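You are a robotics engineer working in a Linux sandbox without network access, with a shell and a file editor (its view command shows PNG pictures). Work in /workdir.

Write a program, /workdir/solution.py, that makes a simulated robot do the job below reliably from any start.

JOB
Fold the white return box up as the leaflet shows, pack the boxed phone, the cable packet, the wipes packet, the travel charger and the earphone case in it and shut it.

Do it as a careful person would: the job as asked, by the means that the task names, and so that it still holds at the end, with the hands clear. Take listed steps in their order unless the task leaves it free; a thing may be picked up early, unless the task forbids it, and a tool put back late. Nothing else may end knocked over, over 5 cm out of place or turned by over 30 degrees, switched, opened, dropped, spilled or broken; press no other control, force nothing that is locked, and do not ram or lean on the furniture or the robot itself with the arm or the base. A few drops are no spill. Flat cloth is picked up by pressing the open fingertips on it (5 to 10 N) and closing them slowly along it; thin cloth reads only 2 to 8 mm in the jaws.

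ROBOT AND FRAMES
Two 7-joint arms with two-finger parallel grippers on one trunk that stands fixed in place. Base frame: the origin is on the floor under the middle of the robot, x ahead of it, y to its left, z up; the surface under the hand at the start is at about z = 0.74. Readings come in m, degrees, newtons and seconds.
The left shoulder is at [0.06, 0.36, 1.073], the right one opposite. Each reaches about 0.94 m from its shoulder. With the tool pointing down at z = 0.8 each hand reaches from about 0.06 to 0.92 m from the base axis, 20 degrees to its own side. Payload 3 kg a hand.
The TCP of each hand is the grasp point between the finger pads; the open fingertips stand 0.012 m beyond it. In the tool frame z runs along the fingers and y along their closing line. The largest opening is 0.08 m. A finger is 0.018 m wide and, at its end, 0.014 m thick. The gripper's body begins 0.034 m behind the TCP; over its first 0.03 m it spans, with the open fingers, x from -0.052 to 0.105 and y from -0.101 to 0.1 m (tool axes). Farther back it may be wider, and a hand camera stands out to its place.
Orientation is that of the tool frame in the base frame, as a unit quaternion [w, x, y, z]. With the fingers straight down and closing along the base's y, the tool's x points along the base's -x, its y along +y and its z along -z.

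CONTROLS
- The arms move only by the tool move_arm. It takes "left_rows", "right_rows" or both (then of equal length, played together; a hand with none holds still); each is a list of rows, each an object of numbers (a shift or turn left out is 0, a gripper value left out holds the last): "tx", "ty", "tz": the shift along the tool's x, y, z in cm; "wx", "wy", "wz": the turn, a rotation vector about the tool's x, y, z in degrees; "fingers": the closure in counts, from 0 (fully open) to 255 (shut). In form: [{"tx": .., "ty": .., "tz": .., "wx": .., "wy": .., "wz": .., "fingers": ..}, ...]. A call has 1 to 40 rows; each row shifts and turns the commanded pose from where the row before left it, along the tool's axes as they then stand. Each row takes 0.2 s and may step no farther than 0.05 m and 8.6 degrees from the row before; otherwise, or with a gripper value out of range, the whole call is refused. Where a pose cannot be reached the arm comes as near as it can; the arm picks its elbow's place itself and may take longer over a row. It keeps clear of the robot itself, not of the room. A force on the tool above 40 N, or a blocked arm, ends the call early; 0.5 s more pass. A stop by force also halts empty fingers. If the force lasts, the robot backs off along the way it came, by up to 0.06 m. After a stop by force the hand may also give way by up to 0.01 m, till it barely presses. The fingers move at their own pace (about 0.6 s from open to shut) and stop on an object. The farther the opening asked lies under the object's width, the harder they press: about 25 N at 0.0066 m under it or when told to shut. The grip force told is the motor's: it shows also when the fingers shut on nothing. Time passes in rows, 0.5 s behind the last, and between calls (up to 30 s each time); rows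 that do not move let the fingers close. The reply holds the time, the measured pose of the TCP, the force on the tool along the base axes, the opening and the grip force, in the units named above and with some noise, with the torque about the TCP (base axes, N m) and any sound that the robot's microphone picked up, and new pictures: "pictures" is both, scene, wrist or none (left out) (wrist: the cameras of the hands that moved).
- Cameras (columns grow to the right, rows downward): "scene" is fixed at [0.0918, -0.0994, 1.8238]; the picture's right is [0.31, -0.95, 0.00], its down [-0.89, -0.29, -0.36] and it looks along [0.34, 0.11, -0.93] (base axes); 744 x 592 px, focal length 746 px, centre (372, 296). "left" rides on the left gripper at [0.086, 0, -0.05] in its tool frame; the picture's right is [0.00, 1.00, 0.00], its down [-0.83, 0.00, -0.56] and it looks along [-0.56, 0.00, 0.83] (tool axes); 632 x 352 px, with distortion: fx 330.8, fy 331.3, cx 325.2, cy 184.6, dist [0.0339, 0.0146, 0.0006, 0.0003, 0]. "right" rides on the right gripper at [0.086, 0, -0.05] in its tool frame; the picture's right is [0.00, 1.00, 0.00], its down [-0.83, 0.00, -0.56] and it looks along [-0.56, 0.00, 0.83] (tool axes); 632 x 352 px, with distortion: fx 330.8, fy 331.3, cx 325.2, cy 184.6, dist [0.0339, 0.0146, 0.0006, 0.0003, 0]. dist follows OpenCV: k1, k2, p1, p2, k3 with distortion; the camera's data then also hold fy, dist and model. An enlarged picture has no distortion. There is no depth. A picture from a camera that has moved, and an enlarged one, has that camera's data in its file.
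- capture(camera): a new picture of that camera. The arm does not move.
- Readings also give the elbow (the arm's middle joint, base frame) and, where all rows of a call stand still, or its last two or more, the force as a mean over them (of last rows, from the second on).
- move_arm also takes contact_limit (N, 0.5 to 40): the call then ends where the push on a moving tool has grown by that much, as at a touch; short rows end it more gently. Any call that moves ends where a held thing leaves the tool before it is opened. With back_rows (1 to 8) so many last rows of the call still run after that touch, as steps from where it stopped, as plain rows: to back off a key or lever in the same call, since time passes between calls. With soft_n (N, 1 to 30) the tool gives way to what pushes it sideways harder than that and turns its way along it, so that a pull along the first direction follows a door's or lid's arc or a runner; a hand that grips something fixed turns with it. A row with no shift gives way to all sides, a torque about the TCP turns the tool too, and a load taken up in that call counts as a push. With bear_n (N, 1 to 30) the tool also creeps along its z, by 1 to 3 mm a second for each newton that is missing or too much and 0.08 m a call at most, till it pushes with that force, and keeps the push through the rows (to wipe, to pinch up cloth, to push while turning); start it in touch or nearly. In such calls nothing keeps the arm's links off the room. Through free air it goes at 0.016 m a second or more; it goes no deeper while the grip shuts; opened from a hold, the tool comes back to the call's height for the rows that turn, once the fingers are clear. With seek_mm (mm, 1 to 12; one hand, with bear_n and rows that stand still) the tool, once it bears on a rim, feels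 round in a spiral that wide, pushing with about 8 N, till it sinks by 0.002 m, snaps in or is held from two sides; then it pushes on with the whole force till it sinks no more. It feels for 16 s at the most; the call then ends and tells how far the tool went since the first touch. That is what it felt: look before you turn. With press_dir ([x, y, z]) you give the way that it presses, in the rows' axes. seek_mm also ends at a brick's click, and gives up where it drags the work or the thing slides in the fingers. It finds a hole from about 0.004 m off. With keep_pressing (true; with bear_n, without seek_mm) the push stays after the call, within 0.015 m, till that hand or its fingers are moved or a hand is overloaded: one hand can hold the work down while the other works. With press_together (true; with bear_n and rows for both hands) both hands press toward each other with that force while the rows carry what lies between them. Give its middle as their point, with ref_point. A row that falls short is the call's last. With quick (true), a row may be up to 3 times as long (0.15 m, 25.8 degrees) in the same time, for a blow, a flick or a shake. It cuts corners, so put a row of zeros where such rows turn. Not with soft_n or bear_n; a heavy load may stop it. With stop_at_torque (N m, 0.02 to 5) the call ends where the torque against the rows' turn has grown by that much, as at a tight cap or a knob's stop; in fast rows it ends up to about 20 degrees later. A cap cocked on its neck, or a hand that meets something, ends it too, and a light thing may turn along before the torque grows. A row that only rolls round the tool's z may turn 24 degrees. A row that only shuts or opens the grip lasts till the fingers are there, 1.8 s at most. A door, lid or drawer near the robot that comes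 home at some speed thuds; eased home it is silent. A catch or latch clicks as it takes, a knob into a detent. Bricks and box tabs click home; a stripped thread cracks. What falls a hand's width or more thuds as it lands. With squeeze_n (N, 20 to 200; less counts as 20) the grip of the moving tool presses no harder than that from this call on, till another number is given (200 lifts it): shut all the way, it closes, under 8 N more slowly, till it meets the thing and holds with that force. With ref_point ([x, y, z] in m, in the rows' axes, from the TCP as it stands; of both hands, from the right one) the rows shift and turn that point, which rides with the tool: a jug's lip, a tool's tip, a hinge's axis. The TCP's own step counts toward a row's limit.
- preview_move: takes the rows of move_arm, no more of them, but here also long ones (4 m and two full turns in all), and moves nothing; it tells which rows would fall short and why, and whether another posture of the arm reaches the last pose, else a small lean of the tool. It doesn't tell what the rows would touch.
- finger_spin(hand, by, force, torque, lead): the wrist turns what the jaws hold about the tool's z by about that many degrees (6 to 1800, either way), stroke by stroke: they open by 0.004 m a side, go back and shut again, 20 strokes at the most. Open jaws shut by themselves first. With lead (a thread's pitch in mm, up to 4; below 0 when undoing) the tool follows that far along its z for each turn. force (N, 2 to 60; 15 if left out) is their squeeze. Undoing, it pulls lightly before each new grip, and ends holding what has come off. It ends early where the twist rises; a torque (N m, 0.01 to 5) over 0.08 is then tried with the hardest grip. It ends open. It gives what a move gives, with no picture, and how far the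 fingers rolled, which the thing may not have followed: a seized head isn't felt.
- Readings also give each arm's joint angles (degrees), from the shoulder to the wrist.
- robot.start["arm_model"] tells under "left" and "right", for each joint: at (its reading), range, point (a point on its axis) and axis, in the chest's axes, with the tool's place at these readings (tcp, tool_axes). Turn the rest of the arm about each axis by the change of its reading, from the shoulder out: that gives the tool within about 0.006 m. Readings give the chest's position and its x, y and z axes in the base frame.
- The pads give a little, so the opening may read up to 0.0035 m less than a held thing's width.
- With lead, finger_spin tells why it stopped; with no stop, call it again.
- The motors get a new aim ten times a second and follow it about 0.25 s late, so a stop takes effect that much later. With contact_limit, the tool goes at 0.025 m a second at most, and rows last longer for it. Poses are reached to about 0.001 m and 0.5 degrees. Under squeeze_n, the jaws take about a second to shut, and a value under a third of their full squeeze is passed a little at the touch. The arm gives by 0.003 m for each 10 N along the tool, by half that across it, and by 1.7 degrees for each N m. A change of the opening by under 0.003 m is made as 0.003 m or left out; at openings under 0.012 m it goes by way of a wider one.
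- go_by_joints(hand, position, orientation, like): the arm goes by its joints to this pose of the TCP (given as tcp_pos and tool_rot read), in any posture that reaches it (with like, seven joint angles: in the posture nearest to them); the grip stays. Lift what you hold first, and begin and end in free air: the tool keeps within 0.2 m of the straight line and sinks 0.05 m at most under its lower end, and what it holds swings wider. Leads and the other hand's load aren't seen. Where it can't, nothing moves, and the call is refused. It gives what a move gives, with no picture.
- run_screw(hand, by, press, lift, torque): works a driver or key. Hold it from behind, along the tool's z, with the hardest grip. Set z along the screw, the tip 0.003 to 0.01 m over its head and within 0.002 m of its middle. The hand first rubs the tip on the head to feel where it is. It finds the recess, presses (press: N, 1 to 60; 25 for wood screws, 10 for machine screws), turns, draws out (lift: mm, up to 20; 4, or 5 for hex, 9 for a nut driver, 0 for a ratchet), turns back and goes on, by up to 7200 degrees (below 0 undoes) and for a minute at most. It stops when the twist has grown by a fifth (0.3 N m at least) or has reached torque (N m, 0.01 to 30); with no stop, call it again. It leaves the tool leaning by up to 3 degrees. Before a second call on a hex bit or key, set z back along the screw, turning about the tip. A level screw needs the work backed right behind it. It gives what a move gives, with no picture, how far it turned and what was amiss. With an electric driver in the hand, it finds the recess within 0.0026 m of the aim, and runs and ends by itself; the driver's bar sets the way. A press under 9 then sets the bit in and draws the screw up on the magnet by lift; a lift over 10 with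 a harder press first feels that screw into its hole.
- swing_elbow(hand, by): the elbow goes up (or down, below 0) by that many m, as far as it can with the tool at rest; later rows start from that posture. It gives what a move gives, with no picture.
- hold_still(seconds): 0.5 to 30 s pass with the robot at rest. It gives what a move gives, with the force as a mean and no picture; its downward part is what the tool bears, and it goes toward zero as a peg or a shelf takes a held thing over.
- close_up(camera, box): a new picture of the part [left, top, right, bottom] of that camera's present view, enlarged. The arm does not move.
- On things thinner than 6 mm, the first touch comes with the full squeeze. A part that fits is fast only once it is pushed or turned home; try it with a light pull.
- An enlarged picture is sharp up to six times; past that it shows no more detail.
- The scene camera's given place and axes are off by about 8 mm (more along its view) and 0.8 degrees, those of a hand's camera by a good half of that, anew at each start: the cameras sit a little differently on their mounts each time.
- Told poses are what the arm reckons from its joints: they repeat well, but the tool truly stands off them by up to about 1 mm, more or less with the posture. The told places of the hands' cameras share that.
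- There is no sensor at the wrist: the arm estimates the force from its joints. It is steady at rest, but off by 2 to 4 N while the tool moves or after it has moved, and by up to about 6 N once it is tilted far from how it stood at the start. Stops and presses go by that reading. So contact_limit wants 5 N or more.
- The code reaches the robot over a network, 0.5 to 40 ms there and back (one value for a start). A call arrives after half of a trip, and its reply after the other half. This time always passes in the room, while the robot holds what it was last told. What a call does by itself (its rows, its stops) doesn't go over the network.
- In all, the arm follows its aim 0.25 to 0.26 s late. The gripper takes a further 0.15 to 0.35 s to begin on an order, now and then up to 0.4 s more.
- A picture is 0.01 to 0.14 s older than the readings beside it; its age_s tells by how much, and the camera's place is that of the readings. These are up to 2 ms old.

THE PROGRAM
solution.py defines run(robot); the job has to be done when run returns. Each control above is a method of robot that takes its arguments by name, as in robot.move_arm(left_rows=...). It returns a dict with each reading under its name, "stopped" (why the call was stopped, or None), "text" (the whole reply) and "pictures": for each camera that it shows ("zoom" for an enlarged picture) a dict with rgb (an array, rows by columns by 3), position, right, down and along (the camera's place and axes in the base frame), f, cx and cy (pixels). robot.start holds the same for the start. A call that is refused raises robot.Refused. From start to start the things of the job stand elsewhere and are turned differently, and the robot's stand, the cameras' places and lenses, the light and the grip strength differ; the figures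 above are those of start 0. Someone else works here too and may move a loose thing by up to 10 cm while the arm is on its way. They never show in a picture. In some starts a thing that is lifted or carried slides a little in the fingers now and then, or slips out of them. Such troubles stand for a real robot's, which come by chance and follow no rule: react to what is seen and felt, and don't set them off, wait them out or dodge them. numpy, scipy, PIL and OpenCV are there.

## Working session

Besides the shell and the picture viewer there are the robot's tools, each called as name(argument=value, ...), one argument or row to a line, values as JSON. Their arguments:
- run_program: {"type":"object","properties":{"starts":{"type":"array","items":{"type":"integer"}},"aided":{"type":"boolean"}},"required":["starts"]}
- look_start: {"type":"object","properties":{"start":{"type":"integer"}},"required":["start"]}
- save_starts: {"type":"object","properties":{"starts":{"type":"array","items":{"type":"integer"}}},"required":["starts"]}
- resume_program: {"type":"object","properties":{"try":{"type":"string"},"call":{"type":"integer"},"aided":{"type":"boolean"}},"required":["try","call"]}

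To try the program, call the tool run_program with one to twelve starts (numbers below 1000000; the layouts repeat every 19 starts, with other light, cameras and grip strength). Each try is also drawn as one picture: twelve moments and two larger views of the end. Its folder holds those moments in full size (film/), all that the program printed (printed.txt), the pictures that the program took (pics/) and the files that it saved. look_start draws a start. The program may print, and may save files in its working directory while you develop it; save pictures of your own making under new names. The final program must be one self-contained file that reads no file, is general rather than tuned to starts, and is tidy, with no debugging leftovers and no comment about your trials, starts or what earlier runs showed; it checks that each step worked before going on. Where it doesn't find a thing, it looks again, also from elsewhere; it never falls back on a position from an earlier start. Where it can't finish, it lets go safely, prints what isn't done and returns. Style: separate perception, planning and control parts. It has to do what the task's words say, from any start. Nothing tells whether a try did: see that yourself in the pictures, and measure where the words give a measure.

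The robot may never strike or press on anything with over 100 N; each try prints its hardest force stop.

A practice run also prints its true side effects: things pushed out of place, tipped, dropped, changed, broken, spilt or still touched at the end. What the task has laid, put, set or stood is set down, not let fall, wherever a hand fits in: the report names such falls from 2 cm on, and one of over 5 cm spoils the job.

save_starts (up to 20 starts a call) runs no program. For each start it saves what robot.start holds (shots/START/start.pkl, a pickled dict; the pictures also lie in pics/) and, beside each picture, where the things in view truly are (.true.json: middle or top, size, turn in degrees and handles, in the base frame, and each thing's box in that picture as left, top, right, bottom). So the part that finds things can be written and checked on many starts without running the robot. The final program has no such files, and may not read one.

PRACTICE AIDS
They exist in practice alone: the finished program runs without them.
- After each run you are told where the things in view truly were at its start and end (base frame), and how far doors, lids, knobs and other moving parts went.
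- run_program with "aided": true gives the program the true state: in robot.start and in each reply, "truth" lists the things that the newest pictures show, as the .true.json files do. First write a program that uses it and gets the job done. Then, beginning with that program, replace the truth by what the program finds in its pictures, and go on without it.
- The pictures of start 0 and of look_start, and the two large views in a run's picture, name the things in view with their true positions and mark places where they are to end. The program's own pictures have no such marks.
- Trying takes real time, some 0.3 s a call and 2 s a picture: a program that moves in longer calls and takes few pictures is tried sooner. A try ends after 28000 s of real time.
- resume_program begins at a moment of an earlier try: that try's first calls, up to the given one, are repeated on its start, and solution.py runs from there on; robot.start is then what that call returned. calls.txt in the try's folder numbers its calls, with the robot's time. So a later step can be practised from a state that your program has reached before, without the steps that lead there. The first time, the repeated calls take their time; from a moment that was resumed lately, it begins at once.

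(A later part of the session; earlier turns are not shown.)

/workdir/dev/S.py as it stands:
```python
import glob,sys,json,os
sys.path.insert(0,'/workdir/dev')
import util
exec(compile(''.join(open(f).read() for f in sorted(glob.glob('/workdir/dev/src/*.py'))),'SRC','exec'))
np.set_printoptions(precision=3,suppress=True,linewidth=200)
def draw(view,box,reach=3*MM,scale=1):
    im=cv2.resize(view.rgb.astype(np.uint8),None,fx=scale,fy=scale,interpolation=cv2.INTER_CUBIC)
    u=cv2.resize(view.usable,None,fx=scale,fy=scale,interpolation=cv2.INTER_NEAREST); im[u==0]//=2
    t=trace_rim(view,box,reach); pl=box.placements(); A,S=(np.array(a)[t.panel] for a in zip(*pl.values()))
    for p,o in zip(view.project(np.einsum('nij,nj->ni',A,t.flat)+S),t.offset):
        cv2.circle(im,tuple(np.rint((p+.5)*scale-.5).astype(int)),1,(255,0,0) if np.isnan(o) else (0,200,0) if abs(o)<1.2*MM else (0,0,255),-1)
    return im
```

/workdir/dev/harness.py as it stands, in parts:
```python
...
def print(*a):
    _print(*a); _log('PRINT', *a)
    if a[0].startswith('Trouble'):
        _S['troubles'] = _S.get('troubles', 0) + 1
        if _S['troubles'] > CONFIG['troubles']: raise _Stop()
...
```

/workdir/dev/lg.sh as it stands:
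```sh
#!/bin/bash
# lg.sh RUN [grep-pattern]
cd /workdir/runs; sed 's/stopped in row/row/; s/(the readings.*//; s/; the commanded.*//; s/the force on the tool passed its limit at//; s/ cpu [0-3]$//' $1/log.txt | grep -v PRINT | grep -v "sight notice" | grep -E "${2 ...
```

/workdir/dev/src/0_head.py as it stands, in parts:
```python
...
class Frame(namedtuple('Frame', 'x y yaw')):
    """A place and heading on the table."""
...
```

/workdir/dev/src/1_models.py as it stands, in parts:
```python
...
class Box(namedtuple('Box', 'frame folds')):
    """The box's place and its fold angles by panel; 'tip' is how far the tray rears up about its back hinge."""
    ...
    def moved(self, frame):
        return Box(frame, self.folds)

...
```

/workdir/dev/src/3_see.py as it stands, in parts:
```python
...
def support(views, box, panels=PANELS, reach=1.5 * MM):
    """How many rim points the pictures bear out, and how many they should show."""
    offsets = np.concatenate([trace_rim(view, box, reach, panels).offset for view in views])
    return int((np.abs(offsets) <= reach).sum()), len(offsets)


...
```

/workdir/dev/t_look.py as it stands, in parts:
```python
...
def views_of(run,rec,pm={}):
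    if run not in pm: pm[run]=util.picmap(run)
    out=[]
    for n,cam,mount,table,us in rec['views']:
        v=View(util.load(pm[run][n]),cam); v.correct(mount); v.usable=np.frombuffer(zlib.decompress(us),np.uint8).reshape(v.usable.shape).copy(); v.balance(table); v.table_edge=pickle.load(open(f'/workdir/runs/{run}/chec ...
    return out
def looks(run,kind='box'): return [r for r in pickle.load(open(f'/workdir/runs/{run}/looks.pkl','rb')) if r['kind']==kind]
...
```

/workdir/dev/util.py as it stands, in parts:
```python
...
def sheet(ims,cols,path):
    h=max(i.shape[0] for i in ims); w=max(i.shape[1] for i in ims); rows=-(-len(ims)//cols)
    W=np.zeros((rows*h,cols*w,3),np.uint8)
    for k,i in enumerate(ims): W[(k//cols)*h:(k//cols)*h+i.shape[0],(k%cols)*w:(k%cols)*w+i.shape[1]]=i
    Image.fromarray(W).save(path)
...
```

```bash
cd /workdir/dev; sed -n 1,283p src/3_see.py
```

```text
# ======================================================================================
# Perception
# ======================================================================================

class View:
    """A picture with its camera, put right by what is known of how that camera sits on its mount."""

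    def __init__(self, picture, camera, opening=None):
        self.camera = camera
        self.rgb = picture['rgb'].astype(np.float32)
        self.told = np.array(picture['position']), np.column_stack([picture[k] for k in ('right', 'down', 'along')])
        self.focal = vec(picture['f'], picture.get('fy', picture['f']))
        self.centre = vec(picture['cx'], picture['cy']) - 0.5
        self.dist = np.array(picture.get('dist', np.zeros(5)), float)
        self.correct(np.zeros(6))
        self.usable = np.zeros(self.rgb.shape[:2], np.uint8)
        self.usable[2:-2, 2:-2] = 1
        if opening is not None:
            self.hide_fingers(opening)
        log = np.log(cv2.GaussianBlur(self.rgb, (0, 0), 0.7) + 4)
        red, green, blue = np.moveaxis(log, -1, 0)
        self.colour = np.dstack([red - blue, green - (red + blue) / 2, log.mean(-1)])
        self.tint = self.board = self.brown = None
        self.table_edge = -np.inf

    def correct(self, mount):
        """Apply a shift (m) and a turn (degrees), both in the camera's own axes."""
        position, axes = self.told
        self.position, self.axes = position + axes @ mount[:3], axes @ from_rotvec(mount[3:])

    def balance(self, table_colour):
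        """Sort the pixels into board and brown (the table and the board's cut edges)."""
        self.tint = self.colour - table_colour.astype(np.float32)
        warmth, green = self.tint[..., 0], np.abs(self.tint[..., 1])
        self.board = (np.abs(warmth - BOARD_WARMTH) < 0.21) & (green < 0.12) & (self.tint[..., 2] > -0.45)
        self.brown = (warmth > -0.23) & (warmth < 0.55) & (green < 0.16)

    def hide_fingers(self, opening):
        for k in (1, -1):
            corners = [(x, k * (opening / 2 + y), z) for x in (-0.014, 0.016)
                       for y, z in ((-0.004, 0.016), (0.018, 0.016), (-0.004, -0.015), (0.03, -0.015))]
            in_camera = (np.array(corners) - CAMERA_ON_TOOL[0]) @ CAMERA_ON_TOOL[1]
            self.hide(self.project(in_camera @ self.told[1].T + self.told[0]))

    def hide_arm(self, posture, pose):
        """Mark the pixels that the other arm may cover."""
        centres = np.concatenate([posture.balls(), pose.tip_corners(), pose.tip_corners() - 0.02 * pose.axes[:, 2]])
        for centre, radius in zip(centres, np.append(BALL_RADII + 0.01, [0.018] * 8)):
            if (centre - self.position) @ self.axes[:, 2] > radius + 0.005:
                self.hide(self.project(centre + radius * BALL))

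    def hide(self, pixels):
        cv2.fillConvexPoly(self.usable, cv2.convexHull(np.clip(pixels, -3000, 3000).astype(np.int32)), 0)

    def pinhole(self, points):
        local = (points - self.position) @ self.axes
        return local[..., :2] / np.maximum(local[..., 2:], 0.005) * self.focal + self.centre

    def project(self, points):
        x, y = np.moveaxis(np.clip((self.pinhole(points) - self.centre) / self.focal, -3, 3), -1, 0)
        k1, k2, p1, p2, _ = self.dist
        r2 = x * x + y * y
        gain = 1 + r2 * (k1 + k2 * r2)
        return np.stack([x * gain + 2 * p1 * x * y + p2 * (r2 + 2 * x * x),
                         y * gain + 2 * p2 * x * y + p1 * (r2 + 2 * y * y)], -1) * self.focal + self.centre

    def ground(self, pixels, height=0.0):
        """Where the rays through pixels meet the plane at this height over the table."""
        flat = (np.asarray(pixels, float).reshape(-1, 1, 2) - self.centre) / self.focal
        flat = cv2.undistortPoints(flat, np.eye(3), self.dist).reshape(-1, 2)
        rays = np.column_stack([flat, np.ones(len(flat))]) @ self.axes.T
        return self.position + rays * ((TABLE_Z + height - self.position[2]) / np.minimum(rays[:, 2], -0.02))[:, None]

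    def at(self, image, pixels):
        """An image's nearest values at pixels; those of its border beyond it."""
        rows, columns = image.shape[:2]
        u, v = np.moveaxis(np.rint(pixels).astype(np.int32), -1, 0)
        return image[np.clip(v, 0, rows - 1), np.clip(u, 0, columns - 1)]

    def between(self, image, pixels):
        """An image's values at a two-dimensional array of pixels, interpolated."""
        return cv2.remap(image, pixels.astype(np.float32), None, cv2.INTER_LINEAR, borderMode=cv2.BORDER_REPLICATE)


BALL = np.array([unit(v) for v in itertools.product((-1, 0, 1), repeat=3) if any(v)])


def ground_grid(x0, x1, y0, y1, step):
    return np.stack(np.meshgrid(np.arange(x0, x1, step), np.arange(y0, y1, step), [TABLE_Z], indexing='ij'), -1)[:, :, 0]


def table_colour(views):
    """The table's colour as one camera sees it: the commonest warm colour ahead of the robot."""
    samples = []
    for view in views:
        pixels = view.project(ground_grid(0.4, 0.95, -0.55, 0.45, 0.006))
        samples.append(view.at(view.colour, pixels)[view.at(view.usable, pixels) > 0])
    samples = np.concatenate(samples)
    samples = samples[(samples[:, 0] > np.percentile(samples[:, 0], 88) - 0.15) & (np.abs(samples[:, 1]) < 0.15)]
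    return np.median(samples, 0)


def best_frame(views, on, off, xs, ys, yaws):
    """Of a grid of frames, the one that best puts the points `on` on board and the points `off` on brown."""
    step, low = 0.004, vec(0.1, -0.9)
    grid = ground_grid(low[0], 1.3, low[1], 0.8, step)
    points, signs = np.concatenate([on, off]), np.repeat([1 / len(on), -1 / len(off)], [len(on), len(off)])
    scores = np.zeros((len(yaws), len(xs), len(ys)))
    for view in views:
        pixels = view.project(grid)
        evidence = view.at((view.board * 1.0 - view.brown) * view.usable, pixels).astype(np.float32)
        evidence = cv2.GaussianBlur(evidence, (0, 0), 1)
        foot, height = view.position[:2], view.position[2] - TABLE_Z
        for i, yaw in enumerate(yaws):
            for point, sign in zip(points @ turn(UP, yaw).T, signs):
                cells = [(foot[a] + (values + point[a] - foot[a]) * height / (height - point[2]) - low[a]) / step
                         for a, values in enumerate((xs, ys))]
                rows, columns = (np.clip(np.rint(c).astype(int), 0, n - 1) for c, n in zip(cells, evidence.shape))
                scores[i] += sign * evidence[rows][:, columns]
    i, j, k = np.unravel_index(scores.argmax(), scores.shape)
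    return Frame(xs[j], ys[k], yaws[i])


# ---- the box: its rim is followed in the pictures, where board meets brown ----

Rim = namedtuple('Rim', 'panel flat place outward along on_table')
Trace = namedtuple('Trace', 'view panel flat pixel normal offset')


def panel_depths(placed, origin, targets):
    """For rays from a point through targets: how far beyond its target each meets each panel (inf: not at all)."""
    rays = targets - origin
    lengths = np.linalg.norm(rays, axis=1)
    depths = np.full((len(targets), len(PANELS)), np.inf)
    for i, (name, (axes, shift)) in enumerate(placed.items()):
        start, ways = (origin - shift) @ axes, rays @ axes
        share = (BOARD / 2 - start[2]) / np.where(np.abs(ways[:, 2]) < 1e-9, 1e-9, ways[:, 2])
        hit = (outside(start + ways * share[:, None], PANELS[name].outline) < 0.3 * MM) & (share > 0)
        depths[hit, i] = ((share - 1) * lengths)[hit]
    return depths


def visible_rim(eye, box, panels=PANELS):
    """The points of the box's rim that should show board on one side and brown on the other, seen from `eye`."""
    placed = box.placements()
    parts = []
    for i, name in enumerate(PANELS):
        axes, shift = placed[name]
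        points, normals, hinges = RIMS[name]
        sight = (eye - shift) @ axes - points
        sight /= np.linalg.norm(sight, axis=1)[:, None]
        flat = points + UP * np.sign(sight[:, 2:]) * BOARD / 2
        cut = np.array([h is None for h in hinges])
        bent = np.array([h is not None and abs(box.fold(h)) > 30 for h in hinges])
        keep = (np.abs(sight[:, 2]) > 0.2) & (cut | bent) & (name in panels)
        shows_cut = cut & ((sight * normals).sum(1) > 0.4)
        parts.append([a[keep] for a in (np.full(len(flat), i), flat, flat @ axes.T + shift, normals @ axes.T,
                                        np.cross(UP, normals) @ axes.T, shows_cut)])
    panel, flat, place, outward, along, shows_cut = (np.concatenate(a) for a in zip(*parts))
    rows = np.arange(len(panel))
    inner, outer = (panel_depths(placed, eye, place + outward * d) for d in (-2.5 * MM, 4 * MM))
    inner[rows, panel] = outer[rows, panel] = np.inf
    on_table = np.isinf(outer).all(1)
    keep = (inner.min(1) > 0) & (on_table | (shows_cut & (outer.min(1) > 3 * MM)))
    return Rim(*(a[keep] for a in (panel, flat, place, outward, along, on_table)))


def trace_rim(view, box, reach, panels=PANELS):
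    """Look for the rim within `reach` of where it should be; `offset` is how far out it lies (nan: not found)."""
    rim = visible_rim(view.position, box, panels)
    pixel = view.project(rim.place)
    seen = view.at(view.usable, pixel) > 0
    rim, pixel = Rim(*(a[seen] for a in rim)), pixel[seen]
    if not seen.any():
        return Trace(view, rim.panel, rim.flat, pixel, pixel, np.zeros(0))
    along, outward = (view.project(rim.place + way * MM) - pixel for way in (rim.along, rim.outward))
    normal = along[:, ::-1] * (1, -1) / np.linalg.norm(along, axis=1)[:, None]
    normal *= np.sign((normal * outward).sum(1))[:, None]
    scale = view.focal[0] / ((rim.place - view.position) @ view.axes[:, 2])
    half = int(np.clip(reach * scale.max(), 2, 40)) + 6
    steps = np.arange(-half, half + 1)
    line = pixel[:, None] + normal[:, None] * steps[:, None]
    board, brown, usable = (view.at(image, line) > 0 for image in (view.board, view.brown, view.usable))

    def shifted(a, by):
        return np.roll(a, -by, 1)

    light, over_floor = view.at(view.colour[..., 2], line), view.ground(pixel)[:, :1] < view.table_edge + 4 * MM
    brown |= over_floor & rim.on_table[:, None] & (np.abs(light - shifted(light, -3)) > 0.15)
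    change = ~shifted(brown, -1) & brown & shifted(board, -3) & shifted(board, -4) & shifted(usable, -4)
    change &= shifted(usable, 2) & (shifted(brown, 1) | ~rim.on_table[:, None])
    change &= (np.abs(steps) <= half - 5) & (np.abs(steps - 0.5) <= reach * scale[:, None] + 1.5)
    at = np.where(change, np.abs(steps - 0.5), 1e9).argmin(1).clip(5, 2 * half - 5)
    colours = view.between(view.rgb, line)[np.arange(len(at))[:, None], at[:, None] + np.arange(-4, 2)]
    contrast = colours[:, 0] - colours[:, -1]
    share = ((colours - colours[:, -1:]) * contrast[:, None]).sum(2) / ((contrast ** 2).sum(1)[:, None] + 1)
    found = np.where(change.any(1), steps[at] - 4.5 + share.clip(0, 1).sum(1), np.nan)
    return Trace(view, rim.panel, rim.flat, pixel + normal * found[:, None], normal, found / scale)


def rim_errors(trace, placed):
    """How far, in pixels, the model's rim lies from the one that was found."""
    found = ~np.isnan(trace.offset)
    axes, shifts = (np.array(a)[trace.panel[found]] for a in zip(*placed.values()))
    pixel = trace.view.project(np.einsum('nij,nj->ni', axes, trace.flat[found]) + shifts)
    return ((pixel - trace.pixel[found]) * trace.normal[found]).sum(1)


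def fit_box(views, box, reaches, folds=(), panels=PANELS, mounts=None, anchor=None):
    """Refine the box's frame and the named folds; with `mounts`, also how the cameras sit (changed in place).

    The frame stays at `anchor` in the ways in which the pictures do not speak against it.
    """
    def tempered(error, soft):
        return np.sign(error) * soft * np.sqrt(np.log1p((error / soft) ** 2))

    cameras = list(mounts or ())
    spread = np.concatenate([[0.02, 0.02, 5], [2.5] * len(folds), [0.005, 0.005, 0.005, 0.6, 0.6, 0.6] * len(cameras)])
    start = np.concatenate([box.frame, [box.fold(name) for name in folds], np.zeros(6 * len(cameras))])
    now = np.concatenate([np.zeros(3 + len(folds))] + [mounts[camera] for camera in cameras]) / spread

    def apply(change):
        values = start + change * spread
        for camera, mount in zip(cameras, values[3 + len(folds):].reshape(-1, 6)):
            mounts[camera] = mount
            for view in views:
                if view.camera == camera:
                    view.correct(mount)
        return Box(Frame(*values[:3]), {**box.folds, **dict(zip(folds, values[3:]))})

    for reach in reaches:
        traces = [trace_rim(view, apply(now), reach, panels) for view in views]
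        soft = max(0.6, reach / (3 * MM))

        def errors(change):
            placed = apply(change).placements()
            error = np.concatenate([rim_errors(trace, placed) for trace in traces])
            drift = np.subtract((start + change * spread)[:3], anchor) / (0.6 * MM, 0.6 * MM, 0.2) if anchor else []
            return np.concatenate([tempered(error, soft), change, tempered(np.array(drift), 2.5)])

        now = least_squares(errors, now, max_nfev=12, xtol=1e-4, ftol=1e-4).x
    return apply(now)


def support(views, box, panels=PANELS, reach=1.5 * MM):
    """How many rim points the pictures bear out, and how many they should show."""
    offsets = np.concatenate([trace_rim(view, box, reach, panels).offset for view in views])
    return int((np.abs(offsets) <= reach).sum()), len(offsets)


def scan_folds(views, box, spans, panels):
    """The box with some folds at the angles, within their spans, which the pictures of these panels bear out best.

    Angles near the expected ones are tried first. None if the pictures bear out no angle of a wide span.
    """
    def score(guess):
        found, due = support(views, guess, panels, 2.5 * MM)
        return found - 0.3 * (due - found) - 0.05 * sum(abs(guess.fold(name) - box.fold(name)) for name in spans)

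    for spread, share in ((10, 0.6), (180, 0.35)):
        grid = [np.arange(max(low, box.fold(name) - spread), min(high, box.fold(name) + spread) + 1, 2)
                for name, (low, high) in spans.items()]
        best = max((box.folded(dict(zip(spans, angles))) for angles in itertools.product(*grid)), key=score)
        found, due = support(views, best, panels, 2.5 * MM)
        if found > max(7, share * due):
            return best
    return box if all(high - low < 30 for low, high in spans.values()) else None


def board_share(views, box, panel):
    """How much of a panel, where the model has it, shows as board."""
    points = box.points([panel])[len(RIMS[panel][0]):]
    seen = [view.at(view.board, pixels)[view.at(view.usable, pixels) > 0] for view in views for pixels in [view.project(points)]]
    return np.concatenate([[False], *seen]).mean()


def search_box(views, box, xs, ys, yaws):
    """The box at the frame, of a grid, that fits the pictures best."""
    rim = visible_rim(np.mean([view.position for view in views], 0), box)
    picked = np.flatnonzero(rim.on_table)[::3]
    on, off = (box.frame.from_base(rim.place[picked] + rim.outward[picked] * d) for d in (-8 * MM, 8 * MM))
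    return box.moved(best_frame(views, on, off, xs, ys, yaws))
```

```bash
cd /workdir/dev; cat > /tmp/v.py <<'END'
import sys; sys.path.insert(0,'/workdir/dev')
from t_look import *
run='054_start5'; ims=[]
for n in(488,524):
    rec=[r for r in looks(run) if r['n']==n and r['kind']=='box'][0]; V=views_of(run,rec); b=Box(Frame(*rec['box'][0]),rec['box'][1]); t=rec['truth']['white return box']
    tb=b.moved(Frame(*t['centre'][:2],t['yaw'])); print(n,np.round(b.frame,3),np.round(tb.frame,3),{k:round(v) for k,v in b.folds.items() if k in('back','lid','flap','tip')},[support([v],tb) for v in V],[support([v],b) for v in V])
    ims+=[draw(v,b) for v in V]
util.sheet(ims,2,'/workdir/pics/s.png')
END
python3 /tmp/v.py; ./lg.sh 054_start5 "look" | tail -9 | cut -c1-110
```

```text
488 [ 0.615 -0.035  0.41 ] [ 0.602 -0.037 12.   ] {'flap': 59, 'back': 24, 'lid': 8, 'tip': 0} [(50, 55), (99, 158)] [(1, 45), (14, 136)]
524 [ 0.615 -0.035  0.41 ] [ 0.602 -0.037 12.   ] {'flap': 59, 'back': 24, 'lid': 8, 'tip': 0} [(49, 56), (101, 156)] [(2, 47), (9, 137)]
488 t708 look pack>move_thing>put NOT FOUND
506 t736 look pack>move_thing>put NOT FOUND
524 t763 look move_thing moved 12 err[0.7 1.4] -0.4 back 24/18
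541 t786 look move_thing moved 0 err[1.1 1.5] -0.4 back 24/18
555 t806 look hold moved 1 err[0.1 0.9] -0.5 *back 19/18 *lid 8/8
557 t810 look hold moved 0 err[0.4 0.9] -0.4 *back 19/18 *lid 8/8
563 t816 look hold moved 0 err[0.4 0.9] -0.4 *back 19/18 *lid 8/8
578 t845 look crease_lid moved 0 err[-0.6 0.8] -0.5 *back 34/18 *lid 17/19
595 t878 look tuck_lid moved 1 err[-0.7 2.5] -0.5 *back 91/88 *lid 92/94
```

View /workdir/pics/s.png

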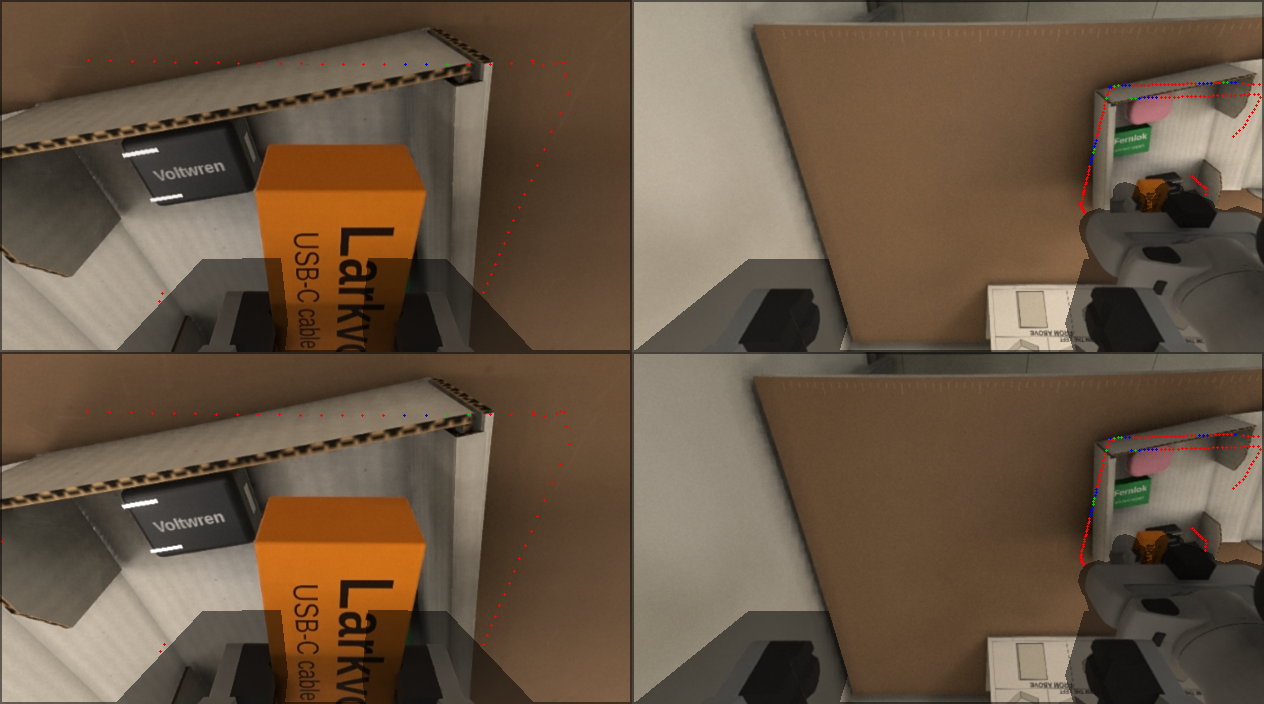

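```bash
cd /workdir/dev; wc -l src/*
```

```text
   108 src/0_head.py
   157 src/1_models.py
   155 src/2_arm.py
   428 src/3_see.py
   477 src/4_plan.py
    80 src/5_arms.py
   223 src/6_work.py
   216 src/7_fold.py
   301 src/8_job.py
  2145 total
```

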